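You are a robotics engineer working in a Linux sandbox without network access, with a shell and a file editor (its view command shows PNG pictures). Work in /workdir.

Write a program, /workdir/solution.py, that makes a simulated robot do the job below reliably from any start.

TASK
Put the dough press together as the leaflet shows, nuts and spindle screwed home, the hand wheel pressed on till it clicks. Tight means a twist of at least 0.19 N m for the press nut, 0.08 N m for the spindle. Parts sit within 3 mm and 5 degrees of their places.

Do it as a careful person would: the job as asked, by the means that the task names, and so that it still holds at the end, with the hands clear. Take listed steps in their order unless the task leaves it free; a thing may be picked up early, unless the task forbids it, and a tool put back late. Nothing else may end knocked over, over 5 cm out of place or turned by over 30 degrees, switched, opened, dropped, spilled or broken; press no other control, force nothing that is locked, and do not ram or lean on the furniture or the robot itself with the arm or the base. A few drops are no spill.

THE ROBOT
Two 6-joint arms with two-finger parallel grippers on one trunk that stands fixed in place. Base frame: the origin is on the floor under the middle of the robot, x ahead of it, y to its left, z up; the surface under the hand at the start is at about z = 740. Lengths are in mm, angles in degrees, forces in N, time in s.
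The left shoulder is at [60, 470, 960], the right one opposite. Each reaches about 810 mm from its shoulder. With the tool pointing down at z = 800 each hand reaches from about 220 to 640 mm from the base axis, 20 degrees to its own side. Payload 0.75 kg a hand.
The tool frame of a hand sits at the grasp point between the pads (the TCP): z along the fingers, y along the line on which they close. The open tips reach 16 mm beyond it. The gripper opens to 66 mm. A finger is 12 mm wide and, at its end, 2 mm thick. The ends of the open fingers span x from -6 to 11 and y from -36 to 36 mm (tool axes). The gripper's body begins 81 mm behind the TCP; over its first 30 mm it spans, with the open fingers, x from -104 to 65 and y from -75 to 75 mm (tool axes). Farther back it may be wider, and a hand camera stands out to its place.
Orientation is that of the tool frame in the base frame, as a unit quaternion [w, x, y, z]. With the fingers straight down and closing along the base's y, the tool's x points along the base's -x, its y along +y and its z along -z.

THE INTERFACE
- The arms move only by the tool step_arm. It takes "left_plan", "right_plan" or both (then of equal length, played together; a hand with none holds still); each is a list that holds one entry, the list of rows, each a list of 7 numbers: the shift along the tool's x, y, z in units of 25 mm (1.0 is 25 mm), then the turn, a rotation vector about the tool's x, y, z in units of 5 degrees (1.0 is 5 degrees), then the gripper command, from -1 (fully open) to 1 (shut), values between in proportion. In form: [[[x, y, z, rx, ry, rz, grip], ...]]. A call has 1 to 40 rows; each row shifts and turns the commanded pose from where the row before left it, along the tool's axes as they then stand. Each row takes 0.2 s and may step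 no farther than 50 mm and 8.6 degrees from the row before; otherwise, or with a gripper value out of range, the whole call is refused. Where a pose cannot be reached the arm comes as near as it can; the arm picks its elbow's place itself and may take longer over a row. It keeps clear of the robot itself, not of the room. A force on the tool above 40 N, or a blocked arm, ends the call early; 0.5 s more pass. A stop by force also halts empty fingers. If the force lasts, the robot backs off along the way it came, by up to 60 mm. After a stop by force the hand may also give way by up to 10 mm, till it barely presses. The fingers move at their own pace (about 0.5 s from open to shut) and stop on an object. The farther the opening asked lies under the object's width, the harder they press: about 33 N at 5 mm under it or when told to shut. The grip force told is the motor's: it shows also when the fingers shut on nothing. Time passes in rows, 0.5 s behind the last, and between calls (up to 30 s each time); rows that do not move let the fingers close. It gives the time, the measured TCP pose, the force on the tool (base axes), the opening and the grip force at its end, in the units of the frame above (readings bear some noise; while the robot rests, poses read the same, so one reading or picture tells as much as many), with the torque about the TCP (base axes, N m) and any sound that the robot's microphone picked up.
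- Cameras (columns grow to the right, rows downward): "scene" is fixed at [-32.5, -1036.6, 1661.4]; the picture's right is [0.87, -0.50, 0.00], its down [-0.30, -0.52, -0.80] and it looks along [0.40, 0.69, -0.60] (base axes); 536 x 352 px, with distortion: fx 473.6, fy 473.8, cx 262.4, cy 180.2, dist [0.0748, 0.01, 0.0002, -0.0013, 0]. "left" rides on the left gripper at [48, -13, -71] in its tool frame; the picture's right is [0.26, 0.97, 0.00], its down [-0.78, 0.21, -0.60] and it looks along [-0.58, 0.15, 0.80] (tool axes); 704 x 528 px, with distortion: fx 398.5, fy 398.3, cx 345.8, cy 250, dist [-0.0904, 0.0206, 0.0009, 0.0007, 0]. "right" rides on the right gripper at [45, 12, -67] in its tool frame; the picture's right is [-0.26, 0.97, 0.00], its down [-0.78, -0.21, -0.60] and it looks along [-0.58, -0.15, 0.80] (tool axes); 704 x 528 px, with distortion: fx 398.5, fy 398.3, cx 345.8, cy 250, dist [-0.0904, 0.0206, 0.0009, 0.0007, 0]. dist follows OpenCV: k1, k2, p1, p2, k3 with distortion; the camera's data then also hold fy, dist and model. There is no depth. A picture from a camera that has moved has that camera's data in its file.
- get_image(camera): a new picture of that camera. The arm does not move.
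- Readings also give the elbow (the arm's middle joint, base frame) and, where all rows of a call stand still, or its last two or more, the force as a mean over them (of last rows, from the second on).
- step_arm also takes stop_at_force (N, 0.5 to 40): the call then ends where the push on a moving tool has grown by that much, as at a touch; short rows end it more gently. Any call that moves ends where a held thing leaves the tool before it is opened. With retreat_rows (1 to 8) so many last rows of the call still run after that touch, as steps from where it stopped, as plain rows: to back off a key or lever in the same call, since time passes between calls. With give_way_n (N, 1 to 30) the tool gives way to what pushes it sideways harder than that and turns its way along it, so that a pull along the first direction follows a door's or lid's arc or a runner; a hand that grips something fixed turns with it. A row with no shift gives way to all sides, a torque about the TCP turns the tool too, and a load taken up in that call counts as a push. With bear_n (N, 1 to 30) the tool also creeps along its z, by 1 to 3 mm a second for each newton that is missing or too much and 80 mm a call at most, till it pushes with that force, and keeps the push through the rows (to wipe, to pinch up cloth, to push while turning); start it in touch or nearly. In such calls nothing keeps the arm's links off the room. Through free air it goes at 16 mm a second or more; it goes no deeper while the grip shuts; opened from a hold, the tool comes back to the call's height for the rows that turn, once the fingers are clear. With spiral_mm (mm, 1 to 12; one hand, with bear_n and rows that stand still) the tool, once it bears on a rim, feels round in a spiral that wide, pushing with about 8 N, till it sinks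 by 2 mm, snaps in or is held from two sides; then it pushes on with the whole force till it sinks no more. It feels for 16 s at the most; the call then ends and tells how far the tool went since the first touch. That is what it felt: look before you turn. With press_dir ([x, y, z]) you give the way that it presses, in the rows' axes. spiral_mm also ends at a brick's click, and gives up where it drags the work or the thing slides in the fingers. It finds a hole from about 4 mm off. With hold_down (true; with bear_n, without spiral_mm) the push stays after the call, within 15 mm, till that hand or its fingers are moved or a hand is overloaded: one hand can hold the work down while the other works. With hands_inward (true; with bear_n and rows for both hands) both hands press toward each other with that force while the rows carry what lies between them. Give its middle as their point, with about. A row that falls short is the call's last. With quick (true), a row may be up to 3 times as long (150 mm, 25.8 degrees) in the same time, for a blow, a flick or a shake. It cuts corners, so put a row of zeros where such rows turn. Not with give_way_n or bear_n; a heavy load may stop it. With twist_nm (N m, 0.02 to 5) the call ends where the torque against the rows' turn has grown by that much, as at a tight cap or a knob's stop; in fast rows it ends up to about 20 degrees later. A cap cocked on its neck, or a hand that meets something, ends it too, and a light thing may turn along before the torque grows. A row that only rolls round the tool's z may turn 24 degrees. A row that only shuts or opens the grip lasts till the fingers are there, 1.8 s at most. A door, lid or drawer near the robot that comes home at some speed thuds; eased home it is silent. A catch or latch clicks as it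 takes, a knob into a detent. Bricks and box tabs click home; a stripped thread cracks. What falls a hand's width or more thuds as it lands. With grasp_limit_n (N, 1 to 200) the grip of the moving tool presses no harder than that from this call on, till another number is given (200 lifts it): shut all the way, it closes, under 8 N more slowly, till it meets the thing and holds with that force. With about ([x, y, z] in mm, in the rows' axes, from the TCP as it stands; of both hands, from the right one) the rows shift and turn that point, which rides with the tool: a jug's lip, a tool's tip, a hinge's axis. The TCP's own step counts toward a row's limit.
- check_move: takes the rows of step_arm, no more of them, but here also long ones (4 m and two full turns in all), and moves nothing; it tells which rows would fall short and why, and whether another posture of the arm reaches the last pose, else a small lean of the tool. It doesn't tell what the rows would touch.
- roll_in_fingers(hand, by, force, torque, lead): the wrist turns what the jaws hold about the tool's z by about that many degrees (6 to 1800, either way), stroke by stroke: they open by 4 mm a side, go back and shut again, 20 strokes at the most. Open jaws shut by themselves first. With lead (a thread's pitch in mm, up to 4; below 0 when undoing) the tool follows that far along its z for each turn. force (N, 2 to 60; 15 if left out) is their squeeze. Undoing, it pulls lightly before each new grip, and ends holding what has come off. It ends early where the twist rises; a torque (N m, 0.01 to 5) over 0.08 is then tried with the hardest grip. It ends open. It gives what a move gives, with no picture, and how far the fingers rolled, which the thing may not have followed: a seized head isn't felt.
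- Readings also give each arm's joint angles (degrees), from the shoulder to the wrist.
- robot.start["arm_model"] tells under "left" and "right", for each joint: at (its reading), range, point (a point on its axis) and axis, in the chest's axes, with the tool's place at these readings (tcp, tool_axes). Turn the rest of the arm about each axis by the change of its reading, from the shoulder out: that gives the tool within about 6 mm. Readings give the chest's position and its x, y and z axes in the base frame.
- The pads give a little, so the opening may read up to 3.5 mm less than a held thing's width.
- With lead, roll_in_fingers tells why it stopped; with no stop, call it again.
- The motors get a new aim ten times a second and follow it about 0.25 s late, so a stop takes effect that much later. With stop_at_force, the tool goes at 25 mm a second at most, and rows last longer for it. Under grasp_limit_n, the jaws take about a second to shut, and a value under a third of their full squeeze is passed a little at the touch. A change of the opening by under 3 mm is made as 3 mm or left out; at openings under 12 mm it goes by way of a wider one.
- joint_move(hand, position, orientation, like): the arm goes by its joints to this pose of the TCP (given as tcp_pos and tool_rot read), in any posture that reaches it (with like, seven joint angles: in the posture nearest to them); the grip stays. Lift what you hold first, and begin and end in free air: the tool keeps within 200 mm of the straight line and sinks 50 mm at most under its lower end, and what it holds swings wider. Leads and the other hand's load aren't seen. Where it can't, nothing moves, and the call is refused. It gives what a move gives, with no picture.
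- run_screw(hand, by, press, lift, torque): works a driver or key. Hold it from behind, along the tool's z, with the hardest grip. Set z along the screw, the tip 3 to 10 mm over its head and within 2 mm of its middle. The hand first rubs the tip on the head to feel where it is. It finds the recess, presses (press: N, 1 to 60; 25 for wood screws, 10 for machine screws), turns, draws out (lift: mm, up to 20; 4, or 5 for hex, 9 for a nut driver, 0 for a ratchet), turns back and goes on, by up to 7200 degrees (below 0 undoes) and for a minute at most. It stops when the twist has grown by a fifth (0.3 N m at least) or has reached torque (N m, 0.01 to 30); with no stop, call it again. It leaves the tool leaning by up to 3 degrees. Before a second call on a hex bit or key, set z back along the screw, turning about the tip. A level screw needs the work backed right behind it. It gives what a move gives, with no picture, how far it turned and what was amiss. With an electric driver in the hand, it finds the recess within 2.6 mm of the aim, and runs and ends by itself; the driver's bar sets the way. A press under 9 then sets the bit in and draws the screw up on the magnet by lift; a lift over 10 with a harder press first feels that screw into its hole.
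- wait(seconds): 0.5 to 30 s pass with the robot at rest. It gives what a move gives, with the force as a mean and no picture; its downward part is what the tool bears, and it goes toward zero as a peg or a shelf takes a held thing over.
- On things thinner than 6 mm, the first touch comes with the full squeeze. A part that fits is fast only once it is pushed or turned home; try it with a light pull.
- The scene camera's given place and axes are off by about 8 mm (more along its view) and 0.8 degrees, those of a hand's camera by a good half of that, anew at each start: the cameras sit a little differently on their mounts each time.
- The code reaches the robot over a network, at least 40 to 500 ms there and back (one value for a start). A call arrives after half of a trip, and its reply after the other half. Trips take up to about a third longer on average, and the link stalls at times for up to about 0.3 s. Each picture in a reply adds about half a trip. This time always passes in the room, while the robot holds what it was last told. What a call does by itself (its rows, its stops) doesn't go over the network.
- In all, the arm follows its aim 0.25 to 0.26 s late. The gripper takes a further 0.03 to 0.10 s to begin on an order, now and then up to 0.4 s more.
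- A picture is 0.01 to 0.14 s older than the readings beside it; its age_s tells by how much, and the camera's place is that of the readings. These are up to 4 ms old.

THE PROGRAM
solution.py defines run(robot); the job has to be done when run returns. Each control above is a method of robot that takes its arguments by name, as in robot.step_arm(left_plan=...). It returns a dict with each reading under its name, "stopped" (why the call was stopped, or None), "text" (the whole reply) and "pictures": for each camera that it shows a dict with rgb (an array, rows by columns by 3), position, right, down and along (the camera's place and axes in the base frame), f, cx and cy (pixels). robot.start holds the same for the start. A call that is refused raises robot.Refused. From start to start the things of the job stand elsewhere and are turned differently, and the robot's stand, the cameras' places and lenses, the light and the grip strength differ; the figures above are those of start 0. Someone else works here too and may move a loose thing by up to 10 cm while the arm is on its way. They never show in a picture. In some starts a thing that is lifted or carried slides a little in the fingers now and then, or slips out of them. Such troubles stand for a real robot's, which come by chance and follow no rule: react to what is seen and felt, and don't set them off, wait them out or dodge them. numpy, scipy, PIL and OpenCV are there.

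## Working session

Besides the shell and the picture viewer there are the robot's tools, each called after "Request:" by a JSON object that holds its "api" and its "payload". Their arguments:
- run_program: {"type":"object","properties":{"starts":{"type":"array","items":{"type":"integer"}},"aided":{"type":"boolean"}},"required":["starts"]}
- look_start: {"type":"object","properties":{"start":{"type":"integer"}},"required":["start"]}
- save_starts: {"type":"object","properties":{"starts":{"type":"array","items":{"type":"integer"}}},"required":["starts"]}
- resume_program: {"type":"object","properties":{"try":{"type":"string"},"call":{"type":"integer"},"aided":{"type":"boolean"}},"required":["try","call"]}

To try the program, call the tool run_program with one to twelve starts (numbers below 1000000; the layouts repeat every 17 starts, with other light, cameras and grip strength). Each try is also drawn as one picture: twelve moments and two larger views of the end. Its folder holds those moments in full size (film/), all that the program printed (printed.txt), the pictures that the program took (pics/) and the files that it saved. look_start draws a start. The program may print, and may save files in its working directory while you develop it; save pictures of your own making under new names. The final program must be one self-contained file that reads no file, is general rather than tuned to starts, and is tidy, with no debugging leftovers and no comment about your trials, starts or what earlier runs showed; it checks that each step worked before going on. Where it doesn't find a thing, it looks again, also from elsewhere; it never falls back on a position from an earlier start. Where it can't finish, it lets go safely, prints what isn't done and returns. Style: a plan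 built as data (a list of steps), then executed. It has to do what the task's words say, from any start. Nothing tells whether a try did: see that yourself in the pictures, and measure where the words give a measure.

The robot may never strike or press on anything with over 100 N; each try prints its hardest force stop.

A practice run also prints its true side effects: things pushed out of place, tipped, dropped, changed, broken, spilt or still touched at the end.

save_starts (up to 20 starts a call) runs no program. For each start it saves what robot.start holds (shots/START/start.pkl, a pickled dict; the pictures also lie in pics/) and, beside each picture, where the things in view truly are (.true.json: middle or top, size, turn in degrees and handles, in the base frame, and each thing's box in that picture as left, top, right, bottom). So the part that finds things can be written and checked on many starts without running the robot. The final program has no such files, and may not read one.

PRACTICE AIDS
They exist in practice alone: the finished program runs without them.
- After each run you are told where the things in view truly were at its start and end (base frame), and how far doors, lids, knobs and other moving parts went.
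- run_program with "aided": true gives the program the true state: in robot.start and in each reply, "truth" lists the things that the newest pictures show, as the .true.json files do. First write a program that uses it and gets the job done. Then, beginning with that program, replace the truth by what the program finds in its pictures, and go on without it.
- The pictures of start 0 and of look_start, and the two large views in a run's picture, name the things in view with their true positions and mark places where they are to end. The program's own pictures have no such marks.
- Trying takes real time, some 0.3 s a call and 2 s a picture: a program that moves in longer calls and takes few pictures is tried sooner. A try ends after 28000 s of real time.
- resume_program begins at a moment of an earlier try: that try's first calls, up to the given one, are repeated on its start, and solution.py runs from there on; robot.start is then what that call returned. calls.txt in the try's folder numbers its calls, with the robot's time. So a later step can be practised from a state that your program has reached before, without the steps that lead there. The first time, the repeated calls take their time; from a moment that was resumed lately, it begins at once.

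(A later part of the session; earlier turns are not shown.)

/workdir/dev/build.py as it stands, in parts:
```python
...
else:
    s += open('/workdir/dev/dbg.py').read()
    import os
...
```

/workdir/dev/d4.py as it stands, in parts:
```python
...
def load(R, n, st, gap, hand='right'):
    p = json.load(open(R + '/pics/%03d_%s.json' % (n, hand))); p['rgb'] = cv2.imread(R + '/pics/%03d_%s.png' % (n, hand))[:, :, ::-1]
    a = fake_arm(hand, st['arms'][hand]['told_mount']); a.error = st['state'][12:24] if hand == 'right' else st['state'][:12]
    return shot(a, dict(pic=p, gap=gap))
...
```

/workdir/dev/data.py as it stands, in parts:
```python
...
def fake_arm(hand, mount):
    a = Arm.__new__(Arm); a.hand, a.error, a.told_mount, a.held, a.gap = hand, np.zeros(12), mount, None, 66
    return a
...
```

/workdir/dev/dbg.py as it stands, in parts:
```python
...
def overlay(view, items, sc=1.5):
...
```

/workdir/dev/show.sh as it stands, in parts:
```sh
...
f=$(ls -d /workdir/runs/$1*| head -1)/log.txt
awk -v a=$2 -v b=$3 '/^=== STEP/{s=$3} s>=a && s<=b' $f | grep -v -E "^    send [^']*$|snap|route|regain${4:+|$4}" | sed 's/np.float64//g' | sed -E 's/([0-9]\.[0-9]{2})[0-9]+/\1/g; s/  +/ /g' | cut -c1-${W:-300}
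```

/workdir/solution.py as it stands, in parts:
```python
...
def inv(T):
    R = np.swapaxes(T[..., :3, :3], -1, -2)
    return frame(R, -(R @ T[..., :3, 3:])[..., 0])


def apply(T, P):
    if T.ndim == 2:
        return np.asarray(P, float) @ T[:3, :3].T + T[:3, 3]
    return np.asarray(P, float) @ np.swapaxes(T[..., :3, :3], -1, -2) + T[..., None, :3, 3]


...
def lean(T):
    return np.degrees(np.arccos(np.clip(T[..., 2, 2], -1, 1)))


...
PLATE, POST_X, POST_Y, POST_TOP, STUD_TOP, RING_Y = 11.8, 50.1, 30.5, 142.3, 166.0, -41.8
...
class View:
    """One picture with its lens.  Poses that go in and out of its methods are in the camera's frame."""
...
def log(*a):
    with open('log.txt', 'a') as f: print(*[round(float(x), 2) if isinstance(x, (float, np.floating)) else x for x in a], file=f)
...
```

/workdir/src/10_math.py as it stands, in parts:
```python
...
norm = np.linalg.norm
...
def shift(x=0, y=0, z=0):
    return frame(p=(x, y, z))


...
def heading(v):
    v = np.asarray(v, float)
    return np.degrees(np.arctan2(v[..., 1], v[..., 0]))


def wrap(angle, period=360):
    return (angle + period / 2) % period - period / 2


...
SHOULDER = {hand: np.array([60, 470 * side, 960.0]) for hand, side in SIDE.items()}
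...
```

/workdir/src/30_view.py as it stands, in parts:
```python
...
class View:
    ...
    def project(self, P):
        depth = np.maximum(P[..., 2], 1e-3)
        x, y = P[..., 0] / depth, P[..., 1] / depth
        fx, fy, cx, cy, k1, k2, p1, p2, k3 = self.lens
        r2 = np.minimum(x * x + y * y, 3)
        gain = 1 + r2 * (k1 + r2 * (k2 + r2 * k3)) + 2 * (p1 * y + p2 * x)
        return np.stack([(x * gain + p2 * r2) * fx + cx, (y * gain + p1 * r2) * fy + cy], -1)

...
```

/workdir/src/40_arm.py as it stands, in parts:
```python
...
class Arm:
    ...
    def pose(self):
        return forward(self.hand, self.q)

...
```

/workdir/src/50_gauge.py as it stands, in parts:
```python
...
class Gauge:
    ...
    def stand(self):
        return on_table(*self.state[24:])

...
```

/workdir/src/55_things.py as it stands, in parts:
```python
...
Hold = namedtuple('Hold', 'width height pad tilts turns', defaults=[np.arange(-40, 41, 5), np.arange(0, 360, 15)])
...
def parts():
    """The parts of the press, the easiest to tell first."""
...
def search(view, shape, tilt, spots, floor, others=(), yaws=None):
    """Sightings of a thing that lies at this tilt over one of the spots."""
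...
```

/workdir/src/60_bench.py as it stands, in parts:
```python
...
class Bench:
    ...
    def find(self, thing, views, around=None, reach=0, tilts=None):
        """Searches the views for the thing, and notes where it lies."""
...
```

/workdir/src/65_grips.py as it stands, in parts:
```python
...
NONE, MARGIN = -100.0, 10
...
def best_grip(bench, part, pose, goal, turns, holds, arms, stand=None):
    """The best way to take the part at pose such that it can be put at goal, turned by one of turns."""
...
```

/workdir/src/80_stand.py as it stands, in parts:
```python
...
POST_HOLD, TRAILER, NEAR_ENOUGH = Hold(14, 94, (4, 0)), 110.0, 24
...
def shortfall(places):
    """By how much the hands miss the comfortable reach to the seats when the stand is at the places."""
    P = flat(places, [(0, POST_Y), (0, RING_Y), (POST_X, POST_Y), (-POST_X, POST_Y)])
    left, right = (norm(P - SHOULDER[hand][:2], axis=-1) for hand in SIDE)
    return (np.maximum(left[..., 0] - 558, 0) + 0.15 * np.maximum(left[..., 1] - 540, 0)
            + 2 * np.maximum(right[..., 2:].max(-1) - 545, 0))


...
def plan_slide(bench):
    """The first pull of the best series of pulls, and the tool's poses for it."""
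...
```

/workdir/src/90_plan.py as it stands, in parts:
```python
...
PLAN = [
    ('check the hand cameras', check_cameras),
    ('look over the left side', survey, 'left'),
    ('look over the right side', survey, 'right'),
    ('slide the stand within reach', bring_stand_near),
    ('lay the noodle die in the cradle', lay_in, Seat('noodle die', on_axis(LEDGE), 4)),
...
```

```bash
cd /workdir; for r in runs/01[4-7]*; do echo "## $r"; grep -E "^ fetch|^ aside|  stand (left|right)|snap s.*aim|  held" $r/log.txt | sed 's/np.float64//g' | sed -E 's/([0-9]\.[0-9]{2})[0-9]+/\1/g; s/  +/ /g' | awk '/fetch|aside/{printf "\n%s | ", substr($0,1,70)} /stand/{last=$3" "$4" "$5} /aim/{printf "[%s] ", last}'; echo; done | cut -c1-200; grep -h "  held" runs/01[4-7]*/log.txt | sed -E 's/([0-9]\.[0-9]{2})[0-9]+/\1/g; s/  +/ /g' | python -c "
import sys,re,numpy as np
for l in sys.stdin:
    v=np.array(re.search(r'\[(.*)\]',l).group(1).split(),float)
    if np.linalg.norm(v[:3])>2 or np.linalg.norm(v[3:5])>3: print(l.strip())
"
```

```text
## runs/014_start14

 fetch noodle die 16.96 ('left', (5.0), array([ 40., 35., 100., -5., 4 | [0.65 222.0 [-0.09] [0.65 208.0 [-0.2] 
 fetch ribbon die 18.07 ('left', (0.0), array([18., 44., 81., -0., 55. | [0.71 238.0 [] [0.72 222.0 [] 
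 fetch barrel 18.24 ('left', (5.0), array([34., 43., 77., -0., 55., 4. | [0.72 186.93 [] [0.71 195.97 [] 
 fetch piston 17.82 ('left', (5.0), array([ 30., 19., 117., 0., 39., - | [0.74 98.0 [] [0.74 129.47 [-0.02] 
 fetch yoke 16.06 ('right', (5.0), array([21., 55., 56., -2., 64., 16. | [0.67 159.3 [] [0.68 125.19 [] 
 fetch first nut 17.42 ('right', (0.0), array([ 47., 28., 113., -0., 3 | [0.63 140.18 [-0.25] [0.56 137.4 [-0.23] 
 fetch second nut 17.1 ('right', (0.0), array([ 42., 47., 75., 0., 58. | 
 fetch spindle 12.16 ('right', (45.0), array([ -3., 33., 115., 51., 48 | 
 fetch spindle 11.92 ('right', (74.99), array([ 11., 29., 111., 8., 41 | 
 fetch spindle 11.88 ('right', (74.99), array([ 11., 29., 110., 7., 42 | 
 fetch spindle 12.77 ('right', (40.0), array([ 37., 39., 104., -44., 6 | 
 fetch spindle -100.0 None | 
## runs/014_start2

 fetch noodle die 17.58 ('left', (5.0), array([39., 41., 87., -1., 47. | [0.7 223.98 [-0.41] [0.67 206.0 [-0.26] 
 fetch ribbon die 17.74 ('left', (0.0), array([30., 36., 97., -0., 47. | [0.72 94.0 [-1.24] [0.76 96.0 [-0.66] 
 fetch barrel 18.64 ('left', (0.0), array([18., 42., 78., 0., 59., 3.] | [0.69 222.0 [] [0.74 213.0 [] 
 fetch piston 18.41 ('left', (0.0), array([ 21., 27., 103., -0., 50.,  | [0.76 196.98 [] [0.74 216.99 [] 
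 fetch yoke 14.93 ('right', (19.99), array([19., 55., 59., -7., 46., 1 | 
## runs/014_start7

 fetch noodle die 16.94 ('left', (5.0), array([ 38., 33., 103., -3., 3 | [0.79 220.0 [] [0.77 196.0 [] 
 fetch ribbon die 17.89 ('left', (0.0), array([ 15., 33., 103., -0., 4 | [0.68 236.0 [] [0.73 226.0 [] 
 fetch barrel 18.36 ('left', (0.0), array([11., 49., 65., -0., 66., -3 | [0.66 216.68 [] [0.66 220.0 [] 
 fetch piston 18.47 ('left', (0.0), array([27., 47., 64., -0., 68., -3 | [0.74 208.18 [-0.05] [0.74 200.02 [] 
 fetch yoke 16.27 ('right', (0.0), array([ 14., 50., 68., -0., 61., -4 | [0.75 124.0 [] [0.75 122.0 [-0.08] 
 fetch first nut 17.39 ('right', (0.0), array([ 35., 19., 133., -0., 2 | [0.73 201.56 [] [0.73 187.36 [] 
 fetch second nut 17.5 ('right', (0.0), array([ 46., 30., 110., -0., 4 | 
 fetch spindle 8.93 ('right', (35.0), array([ 38., 51., 91., -34., 88. | 
 fetch hand wheel 16.75 ('right', (0.0), array([ 33., 46., 77., -0., 5 | 
## runs/015_start14

## runs/016_start14

 fetch spindle 13.88 ('right', 22, (74.99), array([ 12., 28., 113., 8. | 
 fetch spindle 13.72 ('right', 22, (74.99), array([ 13., 29., 110., 8. | 
 fetch spindle 13.75 ('right', 22, (74.99), array([ 12., 30., 110., 8. | 
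 fetch spindle 14.9 ('right', 22, (40.0), array([ 2., 55., 70., 0., 95 | [12 0.2 138.21] [12 0.16 121.0] [12 0.23 51.87] 
 fetch hand wheel 17.02 ('right', 48, (0.0), array([ 14., 40., 90., -0 | [0 0.58 156.24] [0 0.57 144.98] 
## runs/017_start34

 aside first nut 18.55 right 25.4 0.0 [ 300. -300. 740.] 0.0 | 
 fetch noodle die 17.42 ('left', 52, (5.0), array([40., 52., 64., 0.,  | [0 0.78 183.0] [0 0.74 162.0] 
 fetch ribbon die 8.37 ('left', 52, (30.0), array([ 32., 58., 58., 22. | [0 0.61 239.62] [0 0.71 178.83] 
 fetch barrel 17.88 ('left', 51, (10.00), array([29., 53., 58., 0., 59 | [0 0.68 130.79] [0 0.65 138.4] 
 fetch piston 18.62 ('left', 16, (0.0), array([22., 40., 78., -0., 62. | [0 0.68 210.48] [0 0.67 216.9] 
 fetch yoke 15.46 ('right', 24, (14.99), array([ 3., 47., 74., -1., 44 | [0 0.7 152.91] [0 0.67 148.05] 
 fetch first nut 18.71 ('right', 25.4, (0.0), array([ 35., 19., 132.,  | [0 0.75 229.81] [0 0.75 224.02] 
 fetch second nut 18.77 ('right', 25.4, (0.0), array([ 15., 30., 110., | 
 fetch second nut 18.77 ('right', 25.4, (0.0), array([ 16., 29., 111., | [0 0.69 355.42] [0 0.67 330.82] 
 fetch spindle 11.8 ('right', 10, (70.0), array([11., 52., 65., 19., 6 | [12 0.27 17.17] [12 0.33 9.68] [12 0 0] [12 0 0] [12 0.29 26.49] 
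 fetch spindle 13.84 ('left', 22, (70.0), array([ 45., 41., 88., -13., | 
 fetch spindle 8.91 ('left', 22, (40.0), array([34., 46., 90., 53., 56 | 
 fetch spindle 7.39 ('left', 10, (59.99), array([ 69., 37., 115., -104 | 
 fetch spindle 13.17 ('left', 22, (70.0), array([47., 58., 54., 7., 75 | 
 fetch spindle 17.01 ('left', 22, (0.0), array([ 52., 44., 75., 0., 61 | 
 fetch spindle -100.0 None | 
 fetch spindle -100.0 None | 
## runs/017_start35

 aside first nut 15.94 right 25.4 0.0 [ 300. -300. 740.] 0.0 | 
 fetch noodle die 16.16 ('left', 52, (5.0), array([44., 53., 62., -1., | [0 0.66 205.0] [0 0.67 179.0] 
 fetch ribbon die 17.68 ('left', 52, (5.0), array([ 34., 45., 78., 1., | [0 0.69 89.0] [0 0.7 86.0] [0 0.76 78.0] [0 0.68 88.0] [0 0.74 81.0] [0 0.67 89.0] [0 0.7 90.0] [0 0.68 91.0] 
 fetch barrel 17.91 ('left', 51, (10.00), array([27., 53., 58., 1., 59 | [0 0.62 156.82] [0 0.64 168.36] 
 fetch piston 18.73 ('left', 16, (0.0), array([28., 37., 84., -0., 59. | [0 0.63 130.0] [0 0.7 155.0] 
 fetch yoke 16.12 ('right', 26, (5.0), array([ 2., 56., 56., -2., 62., | [0 0.61 73.0] [0 0.62 82.0] 
 fetch first nut 18.72 ('right', 25.4, (0.0), array([ 35., 19., 132.,  | [0 0.67 212.72] [0 0.68 222.33] 
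 fetch second nut 18.72 ('right', 25.4, (0.0), array([13., 36., 97., 0 | [0 0.68 246.86] [0 0.69 224.87] 
 fetch second nut -100.0 None | 
 fetch second nut -100.0 None | 
 fetch second nut -100.0 None | 
## runs/017_start36

 fetch noodle die 17.71 ('left', 52, (5.0), array([39., 42., 86., -1., | [0 0.71 206.0] [0 0.69 201.0] 
 fetch ribbon die 17.86 ('left', 52, (0.0), array([30., 36., 97., -0., | 
 fetch ribbon die 17.97 ('left', 52, (0.0), array([36., 50., 69., 0.,  | [0 0.82 74.0] [0 0.75 75.0] 
 fetch barrel 18.64 ('left', 51, (0.0), array([18., 43., 78., 0., 59., | [0 0.67 209.0] [0 0.71 191.0] 
 fetch piston 18.67 ('left', 16, (0.0), array([ 21., 27., 103., 0., 50 | [0 0.69 179.61] [0 0.72 217.75] 
 fetch yoke 15.06 ('right', 24, (19.99), array([17., 54., 61., 1., 45. | [0 0.73 180.58] [0 0.71 198.94] 
 fetch first nut 18.76 ('right', 25.4, (0.0), array([ 28., 34., 102.,  | [0 0.73 387.65] [0 0.74 337.21] 
 fetch second nut 18.73 ('right', 25.4, (0.0), array([ 17., 31., 107., | [0 0.78 347.0] [0 0.78 301.63] 
 fetch spindle 13.58 ('right', 22, (65.0), array([ 1., 39., 94., 16.,  | [0 0.72 71.68] [0 0.74 59.14] 
 fetch hand wheel 17.33 ('right', 48, (0.0), array([ 12., 45., 80., 0. | [0 0.62 274.13] [0 0.64 270.8] 
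## runs/017_start37

 fetch noodle die 17.6 ('left', 52, (5.0), array([34., 41., 87., -0.,  | [0 0.64 208.0] [0 0.59 186.0] 
 fetch ribbon die 17.87 ('left', 52, (0.0), array([26., 37., 96., -0., | [0 0.65 235.0] [0 0.6 225.0] 
 fetch barrel 18.59 ('left', 51, (0.0), array([32., 56., 51., 0., 73., | [0 0.6 209.0] [0 0.56 192.0] 
 fetch piston 13.85 ('left', 16, (30.0), array([ 23., 57., 52., 5., 42 | 
 fetch piston 14.06 ('left', 16, (30.0), array([ 22., 56., 53., 6., 42 | [0 0.61 70.91] [12 0.52 55.39] 
 fetch piston 5.6 ('left', 16, (65.0), array([-23., 33., 119., 86., 31 | 
 fetch piston 4.1 ('right', 16, (70.0), array([-28., 26., 134., 106.,  | 
 fetch piston 5.51 ('right', 16, (65.0), array([ 2., 37., 111., -62.,  | 
 fetch piston 2.54 ('right', 16, (65.0), array([-34., 37., 113., 98.,  | 
 fetch piston 5.43 ('right', 16, (65.0), array([-24., 33., 120., 102., | 
 fetch piston -100.0 None | 
 fetch piston -100.0 None | 
 fetch piston -100.0 None | 
## runs/017_start38

 fetch noodle die 18.06 ('left', 52, (5.0), array([29., 44., 81., 0.,  | [0 0.71 296.94] [0 0.67 235.0] 
 fetch ribbon die 13.97 ('left', 52, (14.99), array([ 5., 37., 98., 21 | [0 0.76 92.0] [0 0.76 61.0] 
 fetch barrel 18.51 ('left', 51, (0.0), array([12., 48., 67., 0., 65., | [0 0.66 244.38] [0 0.68 281.76] 
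 fetch piston 15.45 ('left', 16, (19.99), array([23., 58., 46., -3., 5 | [0 0.74 206.91] [0 0.76 283.69] 
 fetch yoke 13.32 ('right', 24, (25.0), array([19., 58., 56., -2., 42. | [0 0.67 178.58] [0 0.63 167.83] 
 fetch first nut 18.71 ('right', 25.4, (0.0), array([ 39., 31., 108.,  | [0 0.64 177.63] [0 0.68 152.0] 
 fetch second nut 18.76 ('right', 25.4, (0.0), array([32., 44., 80., - | 
 fetch second nut 18.77 ('right', 25.4, (0.0), array([31., 44., 82., - | [0 0.58 323.45] [0 0.61 353.22] 
## runs/017_start39

 fetch noodle die 17.95 ('left', 52, (5.0), array([39., 45., 80., 1.,  | [0 0.66 240.0] [0 0.66 224.0] 
 fetch ribbon die 16.75 ('left', 52, (5.0), array([ 30., 27., 115., 0. | [0 0.76 101.0] [0 0.74 89.0] 
 fetch barrel 18.68 ('left', 51, (0.0), array([19., 44., 76., -0., 60. | [0 0.7 238.82] [0 0.69 232.0] 
 fetch piston 17.96 ('left', 16, (5.0), array([26., 57., 46., 0., 72., | [0 0.69 136.0] [0 0.72 191.0] 
 fetch yoke 16.11 ('right', 26, (0.0), array([ 12., 55., 59., -0., 66. | [0 0.66 67.0] [0 0.69 67.0] 
 fetch first nut 18.72 ('right', 25.4, (0.0), array([ 16., 27., 115.,  | [0 0.67 231.53] [0 0.7 216.69] 
 fetch second nut 18.78 ('right', 25.4, (0.0), array([ 46., 26., 118., | 
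 fetch second nut 18.78 ('right', 25.4, (0.0), array([ 46., 26., 117., | [0 0.73 250.37] [0 0.71 221.69] 
 fetch spindle 11.88 ('right', 10, (54.99), array([20., 52., 68., 18., | [12 0.34 94.43] [12 0.29 87.63] 
 fetch spindle -100.0 None | 
 fetch spindle -100.0 None | 
 fetch spindle -100.0 None | 
held spindle 0.52 77.56 [-2.21 -2.14 0.2 -2.5 2.27 0.09]
held spindle 0.5 72.38 [-2.06 -1.86 -0.02 -2.01 2.11 0.03]
held ribbon die 0.28 94.97 [-3.85 7.15 12.88 27.18 14.44 -0.9 ]
held spindle 0.4 60.98 [-0.11 -0.93 -4.11 -0.72 -0.04 0.12]
held spindle 0.54 60.0 [-2.04 -0.2 -0.29 0.07 1.02 -0.03]
held spindle 0.49 59.29 [-0.96 0.69 2.25 0.44 1.24 -0.11]
held piston 0.42 85.9 [ 1.92 -1.28 -6.55 -5.21 -8.81 0.15]
held noodle die 0.85 180.0 [-0.12 0.1 -2.52 0.37 0.26 -0.01]
held spindle 0.67 75.46 [-2.1 0.34 -3.54 0.22 2.3 -0.07]grep: runs/015_start14/log.txt: No such file or directory
```

```bash
cd /workdir; cat > dev/b1.py <<'E'
import sys,re,pickle,glob,numpy as np
sys.path.insert(0,'/workdir'); import solution as S
from solution import *
def snaps(run):
    f=open(run+'/snaps.pkl','rb')
    while True:
        try: yield pickle.load(f)
        except EOFError: return
def mkview(d):
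    v=View.__new__(View); v.rgb=cv2.imdecode(d['png'],1); v.lens=d['lens']
    v.tone = cv2.GaussianBlur(np.log(v.rgb.astype(np.float32) + 20), (0, 0), 0.7); v.white = max(np.percentile(v.rgb[::4, ::4, 1], 90), 60)
    v.free=np.unpackbits(d['free'])[:528*704].reshape(528,704).astype(bool); return v
if __name__=='__main__':
  for run in sorted(glob.glob('/workdir/runs/017*')):
    rows={}
    for d in snaps(run):
        if 'watch' in d['name']:
            (sn,st),(pn,pt)=d['items']
            P=inv(st)@pt
            seat={'NUT':np.array([np.sign(P[0,3])*POST_X,POST_Y]),'RIBBON_DIE':np.array([0,RING_Y])}.get(pn,np.array([0,POST_Y]))
            mid=apply(P,(0,0,getattr(S,pn).height/2))
            off=np.r_[mid[:2]-seat,0]
            look=(inv(st))[:3,2].copy(); look[2]=0; look/=norm(look)
            dist=norm(pt[:3,3])
            rows.setdefault(pn,[]).append((off@look,np.cross(look,off)[2],P[2,3],dist,lean(P)))
    print(run[-7:])
    for k,v in rows.items():
        v=np.array(v); print('  ',k,len(v),'along',v[:,0].mean().round(2),v[:,0].std().round(2),'across',v[:,1].mean().round(2),v[:,1].std().round(2),'z',v[-1,2].round(2),'dist',v[:,3].mean().round(),'lean',v[:,4].mean().round(1))
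E
python dev/b1.py
```

```text
start34
   NOODLE_DIE 1 along 0.29 0.0 across -0.0 0.0 z 54.94 dist 141.0 lean 0.3
   RIBBON_DIE 1 along -0.03 0.0 across -0.42 0.0 z 14.13 dist 133.0 lean 0.3
   BARREL 1 along 0.7 0.0 across -0.99 0.0 z 66.9 dist 156.0 lean 0.1
   PISTON 2 along -0.13 0.14 across -0.14 0.2 z 71.53 dist 201.0 lean 0.5
   YOKE 1 along 0.09 0.0 across 0.03 0.0 z 142.09 dist 151.0 lean 0.2
   NUT 22 along 0.36 0.26 across -0.01 0.1 z 154.94 dist 112.0 lean 0.8
   SPINDLE 9 along -1.02 1.05 across -0.47 1.15 z 137.73 dist 206.0 lean 1.1
start35
   NOODLE_DIE 1 along 0.54 0.0 across -0.73 0.0 z 55.22 dist 134.0 lean 0.5
   RIBBON_DIE 1 along 0.51 0.0 across -0.28 0.0 z 14.68 dist 131.0 lean 0.1
   BARREL 1 along 1.04 0.0 across -0.45 0.0 z 66.66 dist 153.0 lean 0.2
   PISTON 2 along 0.31 0.09 across -1.06 0.1 z 72.1 dist 201.0 lean 0.1
   YOKE 1 along 0.09 0.0 across -0.02 0.0 z 142.18 dist 139.0 lean 0.4
   NUT 13 along 0.25 0.33 across 0.1 0.48 z 160.19 dist 138.0 lean 0.5
start36
   NOODLE_DIE 1 along 0.33 0.0 across -0.49 0.0 z 55.24 dist 142.0 lean 0.3
   RIBBON_DIE 1 along 0.35 0.0 across -0.79 0.0 z 14.7 dist 138.0 lean 0.3
   BARREL 1 along 0.54 0.0 across -0.03 0.0 z 66.79 dist 158.0 lean 0.1
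   PISTON 2 along 0.59 0.33 across 0.42 0.17 z 72.18 dist 205.0 lean 0.4
   YOKE 1 along -0.11 0.0 across -0.01 0.0 z 142.47 dist 151.0 lean 0.1
   NUT 18 along -0.3 0.22 across 0.6 0.16 z 154.34 dist 113.0 lean 0.5
   SPINDLE 7 along 0.15 0.26 across 0.05 0.06 z 134.53 dist 146.0 lean 1.2
   WHEEL 1 along -0.12 0.0 across 0.28 0.0 z 178.03 dist 143.0 lean 0.2
start37
   NOODLE_DIE 1 along 0.42 0.0 across -0.55 0.0 z 54.95 dist 135.0 lean 0.5
   RIBBON_DIE 1 along 0.56 0.0 across 0.24 0.0 z 13.77 dist 140.0 lean 0.2
   BARREL 1 along 0.73 0.0 across -0.37 0.0 z 66.28 dist 165.0 lean 0.1
start38
   NOODLE_DIE 1 along 0.95 0.0 across 0.11 0.0 z 55.1 dist 143.0 lean 0.1
   RIBBON_DIE 1 along -0.6 0.0 across -0.47 0.0 z 14.15 dist 142.0 lean 0.1
   BARREL 1 along 0.81 0.0 across 0.13 0.0 z 66.62 dist 163.0 lean 0.0
   PISTON 2 along 0.18 0.08 across -0.48 0.03 z 72.66 dist 195.0 lean 0.7
   YOKE 1 along 0.04 0.0 across 0.01 0.0 z 142.27 dist 151.0 lean 0.2
   NUT 14 along -0.33 0.37 across 0.46 0.5 z 153.54 dist 143.0 lean 0.6
start39
   NOODLE_DIE 1 along 0.78 0.0 across -0.23 0.0 z 55.06 dist 140.0 lean 0.0
   RIBBON_DIE 1 along 0.12 0.0 across -0.8 0.0 z 14.51 dist 140.0 lean 0.2
   BARREL 1 along 0.58 0.0 across 0.23 0.0 z 66.89 dist 163.0 lean 0.1
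   PISTON 2 along 0.35 0.16 across 0.21 0.21 z 72.25 dist 205.0 lean 0.3
   YOKE 1 along 0.06 0.0 across 0.0 0.0 z 142.35 dist 126.0 lean 0.3
   NUT 18 along -0.18 0.24 across 0.8 0.15 z 154.02 dist 101.0 lean 0.6
   SPINDLE 4 along -0.17 0.42 across 0.04 0.27 z 157.92 dist 220.0 lean 0.5
```

```bash
cd /workdir; cat > dev/b2.py <<'E'
import sys; sys.path.insert(0,'/workdir/dev')
from b1 import *
ims=[]
for run in sorted(glob.glob('/workdir/runs/017*')):
    ds=[d for d in snaps(run) if 'aim' in d['name'] and d['items'][1][0]=='NUT']
    for d in ds[1:4:2][:1]:
        v=mkview(d); items=[(getattr(S,n),T) for n,T in d['items']]
        im=S.overlay(v,items,3.0)[::-1,::-1]
        c=(v.project(apply(items[1][1],(0,0,0)))*3).astype(int)
        crop=im[max(0,c[1]-300):c[1]+260,c[0]-260:c[0]+260][::-1,::-1]
        out=np.zeros((560,520,3),np.uint8); out[:crop.shape[0],:crop.shape[1]]=crop; cv2.putText(out,run[-7:],(5,20),0,0.7,(0,255,255),2); ims.append(out)
ims+= [ims[0]*0]*(6-len(ims))
cv2.imwrite('/tmp/a.jpg',np.vstack([np.hstack(ims[:3]),np.hstack(ims[3:6])]),[1,92])
E
python dev/b2.py && echo ok
```

```text
ok
```

View /tmp/a.jpg

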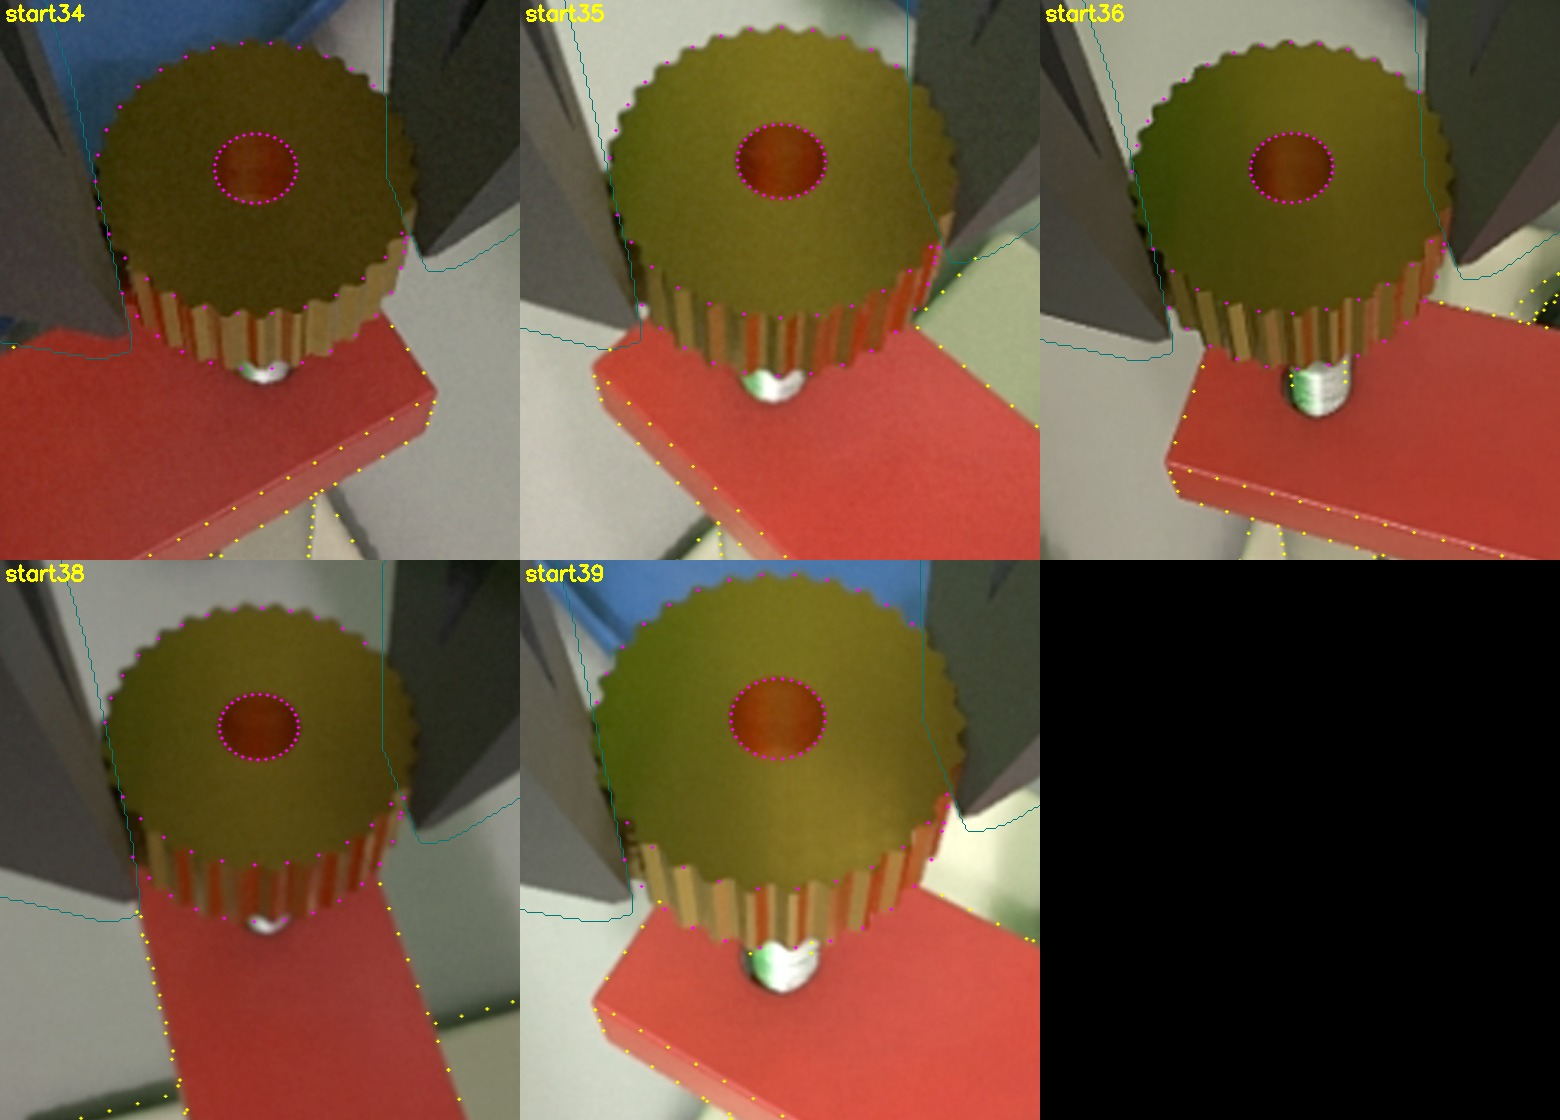

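```bash
cd /workdir; cat dev/t10.py; cat dev/data.py | head -60; ls shots | tr '\n' ' '
```

```text
from data import *
import time, sys
G=Bench.find.__globals__; G['Arm']=lambda robot,h: fake_arm(h,np.eye(4)); G['log']=lambda *a: print(*[round(float(x),1) if isinstance(x,(float,np.floating)) else x.round() if isinstance(x,np.ndarray) else x for x in a[1:]],end=' | ')
B=pickle.load(open('benches.pkl','rb')); M={'press barrel':'barrel','press nut':'first nut','press nut2':'second nut'}
A=(0,POST_Y); DT=LEDGE+DIE_BODY; YK=POST_TOP
SEATS=[('noodle die',shift(*A,LEDGE)),('ribbon die',shift(0,RING_Y,14)),('barrel',shift(*A,DT)),('piston',shift(*A,LEDGE+DIE_TOP+4)),('yoke',shift(*A,YK)),
 ('first nut',shift(POST_X,POST_Y,YK+YOKE_BAR)),('second nut',shift(-POST_X,POST_Y,YK+YOKE_BAR)),('spindle',shift(*A,YK+YOKE_TOP-5)),('hand wheel',shift(*A,YK+YOKE_TOP+14))]
for s,(poses,state) in B.items():
    b=Bench(None); b.stand_found=True; b.gauge.state[24:]=state[24:]; poses={M.get(k,k):v for k,v in poses.items()}
    for t in b.things: t.pose=poses[t.name]
    t0=time.time(); print(s,state[24:].round(),end=' ')
    for k in range(8):
        if shortfall(b.gauge.state[24:])<NEAR_ENOUGH: break
        series,tools=plan_slide(b); b.gauge.state[24:]=series[0].places[-1]; L=G['log']; G['log']=lambda *a: None
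        if k==0: keep=L
        print(series[0].hand[0],round(180-lean(tools[0])),end=', ')
    G['log']=keep
    print('->',b.gauge.state[24:].round(),round(time.time()-t0,1),end='\n      '); t0=time.time()
    for n,seat in SEATS:
        p=b.parts[n]; g=best_grip(b,p,p.pose,b.gauge.stand@seat,np.array([0,180]) if n=='yoke' else ANY_TURN,p.holds[:1] if 'nut' in n else p.holds[1:] if n=='spindle' else p.holds,b.arms.values()); p.seat=seat
        print(n[:3],'--' if g.score==NONE else '%s%d %.0f/%.0f'%(g.arm.hand[0],[h is g.hold for h in p.holds].index(True),g.score,180-lean(g.tool)),end='; ')
    print(round(time.time()-t0,1))
import glob, pickle, numpy as np, cv2
def load_src(*names):
    g = {}
    for f in sorted(glob.glob('/workdir/src/*.py')) + ['/workdir/dev/dbg.py']:
        exec(compile(open(f).read(), f, 'exec'), g)
    g['log'] = lambda *a: None
    return g
globals().update({k: v for k, v in load_src().items() if not k.startswith('__')})
def records(s):
    d = glob.glob(f'/workdir/runs/0[01][09]_start{s}')[0]
    out = pickle.load(open(d + '/log.pkl', 'rb'))
    for e in out: e['pic']['rgb'] = cv2.imdecode(e['pic']['rgb'], 1)
    return out
def fake_arm(hand, mount):
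    a = Arm.__new__(Arm); a.hand, a.error, a.told_mount, a.held, a.gap = hand, np.zeros(12), mount, None, 66
    return a
def shot(a, e, mask=True):
    v = View(e['pic']); v.reading = a.reading = inverse(a.hand, v.told @ inv(a.told_mount)); a.gap = e['gap']; v.arm = a
    if mask: v.mask_fingers(inv(a.mount), e['gap'])
    return v
def truths(recs):
    d = {}
    for e in recs:
        for t in e['truth']:
            if 'size' in t:
                if not any(norm(np.subtract(t['centre'], u['centre'])) < 6 for u in d.get(t['name'], [])): d.setdefault(t['name'], []).append(t)
    return d
def sheet(ims, cols, name='/workdir/dev/v.jpg'):
    ims = list(ims)
    while len(ims) % cols: ims.append(np.zeros_like(ims[0]))
    cv2.imwrite(name, np.vstack([np.hstack(ims[i:i + cols]) for i in range(0, len(ims), cols)]), [cv2.IMWRITE_JPEG_QUALITY, 90])
0 1 10 11 12 13 14 15 16 2 3 4 5 6 7 8 9 
```

```bash
cd /workdir/dev; cat > t11.py <<'E'
from data import *
import time, sys, os
G=Bench.find.__globals__; G['Arm']=lambda robot,h: fake_arm(h,np.eye(4)); G['log']=lambda *a: None
B=pickle.load(open('benches.pkl','rb')); M={'press barrel':'barrel','press nut':'first nut','press nut2':'second nut'}
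def benches():
    cache=pickle.load(open('slid.pkl','rb')) if os.path.exists('slid.pkl') else {}
    for s,(poses,state) in B.items():
        b=Bench(None); b.stand_found=True; b.gauge.state[24:]=state[24:]; poses={M.get(k,k):v for k,v in poses.items()}
        for t in b.things: t.pose=poses[t.name]
        if s not in cache:
            for k in range(8):
                if shortfall(b.gauge.state[24:])<NEAR_ENOUGH: break
                series,tools=plan_slide(b); b.gauge.state[24:]=series[0].places[-1]
            cache[s]=b.gauge.state[24:].copy(); pickle.dump(cache,open('slid.pkl','wb'))
        b.gauge.state[24:]=cache[s]
        yield s,b
def tilt_of(tool): return np.degrees(np.arctan2(tool[2,0],-tool[2,2]))
if __name__=='__main__':
  for s,b in benches():
    print(s,b.gauge.state[24:].round(),end=' ')
    for step in PLAN[4:]:
        seat=step[2]; p=b.parts[seat.part]; place=b.gauge.stand@shift(z=seat.stop)@seat.place
        if p.name=='spindle':
            print('\n    spindle heading',round(wrap(heading(-p.pose[:2,2])-heading(p.middle-SHOULDER['right']))),'dist',round(norm((p.middle-SHOULDER['right'])[:2])),end=' ')
            for tl in (np.arange(30,71,5),np.arange(-70,-29,5)):
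                g=best_grip(b,p,p.pose,place,seat.turns,[Hold(22,36,(3,9),tl)],b.arms.values())
                print('--' if g.score==NONE else '%s %.0f/%.0f'%(g.arm.hand[0],g.score,tilt_of(g.tool)),end='; ')
        else:
          for lo in (-70,-15):
            holds=[h._replace(tilts=h.tilts[h.tilts>=lo]) for h in (p.holds[:1] if 'nut' in p.name else p.holds)]
            g=best_grip(b,p,p.pose,place,seat.turns,holds,b.arms.values())
            print(p.name[:3],'--' if g.score==NONE else '%s %.0f/%.0f'%(g.arm.hand[0],g.score,tilt_of(g.tool)),end='; ')
            if g.score==NONE or tilt_of(g.tool)>-16: break
        p.seat=seat.place
    print()
E
python t11.py
```

```text
17 [308. -30. 341.] noo l 17/-5; rib l 7/-30; rib l 6/20; bar l 18/-10; pis l 19/0; yok r 15/-15; fir r 19/0; sec r 19/0; 
    spindle heading 147 dist 509 r 11/70; r 12/-70; han r 17/0; 
18 [304. -29.  99.] noo l 15/-5; rib l 18/-5; bar l 18/-10; pis l 19/0; yok r 16/-5; fir r 19/0; sec r 15/0; 
    spindle heading -143 dist 524 r 13/70; r 13/-70; han r 17/0; 
19 [327. -22. 117.] noo l 18/-5; rib l 18/0; bar l 19/0; pis l 19/0; yok r 15/-20; yok r 15/-15; fir r 19/0; sec r 19/0; 
    spindle heading 109 dist 432 r 14/70; r 14/-65; han r 17/0; 
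20 [352.  -3. 125.] noo l 18/-5; rib l 18/0; bar l 19/0; pis l 14/-30; pis l 11/30; yok r 15/-15; fir r 19/0; sec r 19/0; 
    spindle heading 107 dist 526 --; r 7/-70; han r 17/0; 
21 [311. -32. 322.] noo l 18/-5; rib l 15/15; bar l 19/0; pis l 15/-20; pis l 14/-15; yok r 14/-25; yok r 12/30; fir r 19/0; sec r 19/0; 
    spindle heading -55 dist 575 r 14/70; r 13/-70; han r 17/0; 
22 [325. -26.  98.] noo l 18/-5; rib l 18/-5; bar l 19/0; pis l 18/-5; yok r 16/0; fir r 19/0; sec r 19/0; 
    spindle heading 123 dist 462 r 9/60; r 10/-40; han r 17/0; 
23 [336. -13. 128.] noo l 18/-5; rib l 18/0; bar l 19/0; pis l 18/-5; yok r 17/0; fir r 18/0; sec --; 
    spindle heading -176 dist 476 r 9/70; r 14/-65; han r 17/0; 
24 [323.  27. 153.] noo l 17/-5; rib l 18/0; bar l 19/0; pis l 19/0; yok r 16/0; fir r 18/0; sec r 19/0; 
    spindle heading -87 dist 347 r 7/70; r 7/-65; han r 17/0; 
25 [291. -25.  94.] noo l 18/-5; rib l 18/0; bar l 19/0; pis l 17/-15; yok r 9/40; fir --; sec r 16/0; 
    spindle heading 38 dist 609 --; r 5/-70; han r 16/-5; 
26 [351.  11. 134.] noo l 18/-5; rib l 17/0; bar l 19/0; pis l 19/0; yok r 16/-5; fir r 15/0; sec --; 
    spindle heading 35 dist 618 r 14/60; r 14/-40; han r 16/0; 
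27 [340.  -3. 136.] noo l 18/-5; rib l 18/0; bar l 18/-5; pis l 18/-10; yok r 17/0; fir r 19/0; sec r 19/0; 
    spindle heading -81 dist 594 r 9/65; r 9/-55; han r 16/0; 
28 [329.  15. 147.] noo l 18/-5; rib l 18/0; bar l 19/0; pis l 19/0; yok r 17/0; fir r 16/0; sec r 18/0; 
    spindle heading 152 dist 491 r 13/70; r 14/-65; han r 17/0; 
29 [295.  -3. 104.] noo l 18/-5; rib l 18/0; bar l 19/0; pis l 16/-20; pis l 15/-15; yok r 15/-15; fir --; sec r 17/0; 
    spindle heading -106 dist 411 --; --; han r 16/-5; 
30 [317.  13. 153.] noo l 17/-5; rib l 18/0; bar l 18/0; pis l 19/0; yok r 14/-25; yok r 13/-15; fir r 19/0; sec r 19/0; 
    spindle heading 136 dist 482 --; --; han r 17/0; 
31 [317. -14. 166.] noo l 17/-5; rib l 18/0; bar l 19/0; pis l 18/-5; yok r 16/-5; fir r 19/0; sec r 19/0; 
    spindle heading 74 dist 384 r 14/70; r 14/-50; han r 17/0; 
32 [293. -22.  87.] noo l 18/-5; rib l 18/0; bar l 19/0; pis l 19/0; yok r 14/-20; yok r 13/-15; fir r 15/0; sec --; 
    spindle heading -13 dist 473 r 15/70; r 12/-65; han r 17/0; 
33 [325.   3. 120.] noo l 18/-5; rib l 18/0; bar l 18/-5; pis l 17/-15; yok r 16/-10; fir r 18/0; sec r 19/0; 
    spindle heading -26 dist 590 --; --; han r 17/0; 
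```

```bash
cd /workdir; for s in 34 35 36 38 39; do echo "#### $s"; grep -E "=== STEP (9|1[012])|  stroke|  tighten|  watch (first|second|spindle)" runs/017_start$s/log.txt | sed 's/np.float64//g' | sed -E 's/([0-9]\.[0-9]{2})[0-9]+/\1/g; s/  +/ /g' | awk '/STEP/{printf "\n%s\n", $0} /stroke/{printf "S(h%s %s tw%s) ", $2, $3, $5} /tighten/{printf "%s ", $3} /watch/{q=$0; sub(/.*\(0\./,"",q); match($0,/\(0\.[0-9]+/); printf "w%s ", substr($0,RSTART+2,3)}'; echo; done
```

```text
#### 34

=== STEP 9 screw the first nut home t 601.2 cpu 57.37 calls 307
S(h6.29 True tw0.01) w.72 S(h6.39 True tw-0.02) w.65 S(h6.2 True tw-0.0) w.70 S(h5.31 True tw0.06) w.67 S(h4.07 True tw0.03) w.68 S(h3.28 True tw-0.03) w.64 S(h2.25 True tw0.07) w.66 S(h1.17 False tw-0.15) w.66 0.15 0.12 0.15 0.18 0.32 0.3 0.22 S(h1.22 False tw-0.28) w.62 0.3 0.28 0.28 0.3 0.2 0.12 S(h1.28 False tw-0.23) w.60 0.26 0.26 0.32 0.3 0.27 0.27 0.2 S(h1.19 False tw-0.29) w.65 0.3 0.25 0.39 w.75 
=== STEP 10 screw the second nut home t 824.4 cpu 65.8 calls 429
S(h5.22 True tw0.01) w.68 S(h7.17 True tw0.0) w.72 S(h6.22 True tw0.04) w.68 S(h5.29 True tw0.03) w.70 S(h4.41 True tw0.05) w.70 S(h3.49 True tw0.12) w.73 S(h2.67 True tw0.11) w.68 S(h1.68 False tw-0.17) w.68 0.21 0.22 0.3 0.32 0.31 0.34 0.3 0.3 0.24 0.27 0.21 S(h1.4 False tw-0.25) w.68 0.29 0.35 w.76 
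=== STEP 11 screw the spindle home t 1040.5 cpu 73.99 calls 542
w.35 w.24 w.30 w.36 w.50 S(h4.62 True tw0.0) w.34 w.27 w.27 w.30 
#### 35

=== STEP 9 screw the first nut home t 596.5 cpu 55.16 calls 328
S(h6.31 True tw0.0) w.72 S(h6.71 True tw0.06) w.68 S(h5.8 True tw0.08) w.72 S(h5.01 True tw0.02) w.70 S(h4.17 True tw0.11) w.66 S(h3.4 True tw0.04) w.64 S(h2.45 True tw0.03) w.65 S(h1.63 False tw-0.19) w.59 0.13 0.13 0.19 0.22 0.23 0.24 0.21 0.31 0.32 0.32 0.32 0.35 w.74 
=== STEP 10 screw the second nut home t 759.2 cpu 62.63 calls 418
S(h3.15 False tw0.01) w.17 w.16 w.15 w.24 
#### 36

=== STEP 9 screw the first nut home t 558.0 cpu 57.04 calls 257
S(h6.61 True tw0.04) w.70 S(h7.84 True tw0.05) w.72 S(h7.12 True tw-0.02) w.68 S(h6.36 True tw0.04) w.72 S(h5.42 True tw0.03) w.72 S(h4.86 True tw-0.02) w.72 S(h3.83 True tw0.01) w.72 S(h2.72 False tw-0.08) w.66 0.16 0.21 0.21 0.19 0.25 0.28 0.28 0.34 0.33 0.36 w.78 
=== STEP 10 screw the second nut home t 757.1 cpu 63.5 calls 349
S(h7.15 True tw0.04) w.73 S(h6.75 True tw0.05) w.74 S(h5.96 True tw0.04) w.70 S(h4.71 True tw0.04) w.67 S(h4.06 True tw-0.01) w.69 S(h2.97 True tw0.03) w.67 S(h2.21 True tw0.06) w.65 S(h1.18 False tw-0.07) w.70 0.21 0.23 0.26 0.26 0.3 0.31 0.36 w.74 
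=== STEP 11 screw the spindle home t 948.3 cpu 70.41 calls 436
w.74 S(h11.62 True tw0.07) w.57 S(h9.67 True tw-0.02) w.59 S(h7.33 True tw-0.01) w.61 S(h4.41 True tw0.02) w.68 S(h2.13 False tw-0.19) w.59 0.27 w.72 
=== STEP 12 press the hand wheel on t 1137.6 cpu 75.95 calls 512

#### 38

=== STEP 9 screw the first nut home t 566.5 cpu 56.58 calls 254
S(h6.37 True tw0.06) w.65 S(h6.47 True tw0.04) w.66 S(h5.42 True tw0.09) w.64 S(h5.26 True tw0.03) w.57 S(h3.8 True tw0.07) w.68 S(h3.01 True tw0.02) w.68 S(h1.89 True tw0.1) w.66 S(h0.94 False tw-0.15) w.62 0.23 0.23 0.25 0.24 0.24 0.26 0.24 0.2 0.23 0.27 0.17 S(h1.04 False tw-0.18) w.60 0.24 0.3 0.29 0.25 0.35 w.71 
=== STEP 10 screw the second nut home t 787.5 cpu 65.06 calls 362
S(h3.61 True tw0.2) w.25 w.18 w.18 w.23 
#### 39

=== STEP 9 screw the first nut home t 700.7 cpu 72.37 calls 371
S(h6.28 True tw0.02) w.63 S(h6.95 True tw0.09) w.65 S(h6.33 True tw0.02) w.66 S(h5.81 True tw0.05) w.65 S(h4.67 True tw0.03) w.60 S(h3.57 True tw0.02) w.64 S(h2.89 True tw0.0) w.62 S(h1.91 False tw-0.05) w.64 0.16 0.16 0.09 0.11 0.17 0.17 0.22 0.23 0.3 0.28 0.35 w.74 
=== STEP 10 screw the second nut home t 876.6 cpu 79.65 calls 463
S(h5.49 True tw0.03) w.66 S(h6.81 True tw-0.03) w.67 S(h5.82 True tw0.06) w.69 S(h5.46 True tw0.06) w.60 S(h3.95 True tw0.03) w.70 S(h3.4 True tw0.01) w.68 S(h2.71 True tw0.03) w.66 S(h1.59 False tw-0.18) w.69 0.26 0.27 0.26 0.3 0.3 0.39 w.73 
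=== STEP 11 screw the spindle home t 1076.0 cpu 87.2 calls 563
w.11 w.21 w.30 w.29 
```

```bash
cd /workdir; python - <<'E'
import re,glob,numpy as np
for r in sorted(glob.glob('runs/01[67]*')):
    print('##',r)
    for l in open(r+'/log.txt'):
        if l.startswith('=== STEP') and l.split()[2] in('9','10','11'): print('\n',l.split()[2],end=': ')
        if 'closed' in l and ('nut' in l or 'spin' in l): print('F',l.split()[4 if 'nut' in l else 3],end=' ')
        m=re.search(r'(stroke|tighten).*twist (\S+) rolled (\S+) lag \[(.*?)\] (\S+)',l)
        if m:
            lag=np.array(m.group(4).split(),float)
            if m.group(1)=='stroke': print('\n    S' if 'False' in l else 's%.2f'%-lag[5],end=' ')
            else: print('%.2f/%.2f'%(float(m.group(2)),-lag[5]*0.1815),end=' ')
    print()
E
```

```text
## runs/016_start14
F 33.2 F 32.9 s0.47 s0.66 s0.56 s0.77 
    S 0.23/0.45 0.18/0.48 0.19/0.52 0.17/0.51 0.18/0.50 0.35/0.65 
## runs/017_start34
F 33.4 
 9: F 34.0 s0.37 s0.66 s0.63 s0.59 s0.76 s0.79 s0.64 
    S 0.15/0.34 0.12/0.35 0.15/0.36 0.18/0.38 0.32/0.45 0.30/0.52 0.22/0.47 
    S 0.30/0.72 0.28/0.67 0.28/0.65 0.30/0.64 0.20/0.57 0.12/0.52 
    S 0.26/0.68 0.26/0.63 0.32/0.65 0.30/0.63 0.27/0.62 0.27/0.58 0.20/0.52 
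    S 0.30/0.76 0.25/0.61 0.39/0.68 
 10: F 33.0 F 32.6 s0.70 s0.67 s0.63 s0.62 s0.89 s0.51 s0.73 
    S 0.21/0.61 0.22/0.64 0.30/0.64 0.32/0.66 0.31/0.69 0.34/0.67 0.30/0.62 0.30/0.69 0.24/0.60 0.27/0.58 0.21/0.59 
    S 0.29/0.64 0.35/0.68 
 11: F 33.2 s0.49 
## runs/017_start35
F 33.1 
 9: F 32.8 s0.32 s0.46 s0.55 s0.84 s0.59 s0.76 s0.83 
    S 0.13/0.45 0.13/0.46 0.19/0.48 0.22/0.51 0.23/0.57 0.24/0.54 0.21/0.53 0.31/0.61 0.32/0.60 0.32/0.66 0.32/0.67 0.35/0.69 
 10: F 33.4 
    S 
## runs/017_start36

 9: F 32.9 s0.56 s0.42 s0.67 s0.65 s0.46 s0.58 s0.77 
    S 0.16/0.38 0.21/0.38 0.21/0.41 0.19/0.45 0.25/0.44 0.28/0.47 0.28/0.48 0.34/0.55 0.33/0.54 0.36/0.53 
 10: F 32.9 s0.39 s0.91 s0.70 s0.74 s0.64 s0.95 s0.63 
    S 0.21/0.39 0.23/0.41 0.26/0.44 0.26/0.47 0.30/0.48 0.31/0.49 0.36/0.54 
 11: F 32.7 s0.73 s0.27 s0.65 s0.18 
    S 0.27/0.55 
## runs/017_start37

## runs/017_start38

 9: F 25.4 s0.70 s0.73 s0.61 s0.70 s0.70 s0.49 s0.50 
    S 0.23/0.47 0.23/0.53 0.25/0.50 0.24/0.52 0.24/0.51 0.26/0.51 0.24/0.49 0.20/0.44 0.23/0.41 0.27/0.51 0.17/0.40 
    S 0.24/0.56 0.30/0.56 0.29/0.58 0.25/0.56 0.35/0.62 
 10: F 24.6 F 25.3 s1.34 
## runs/017_start39

 9: F 32.1 s0.46 s0.72 s0.47 s0.54 s0.69 s0.64 s0.62 
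    S 0.16/0.30 0.16/0.31 0.09/0.28 0.11/0.25 0.17/0.28 0.17/0.35 0.22/0.36 0.23/0.44 0.30/0.42 0.28/0.46 0.35/0.46 
 10: F 32.0 F 31.8 s0.32 s0.57 s0.64 s0.47 s0.82 s0.70 s0.65 
    S 0.26/0.57 0.27/0.56 0.26/0.65 0.30/0.63 0.30/0.67 0.39/0.71 
 11: F 31.8 
```

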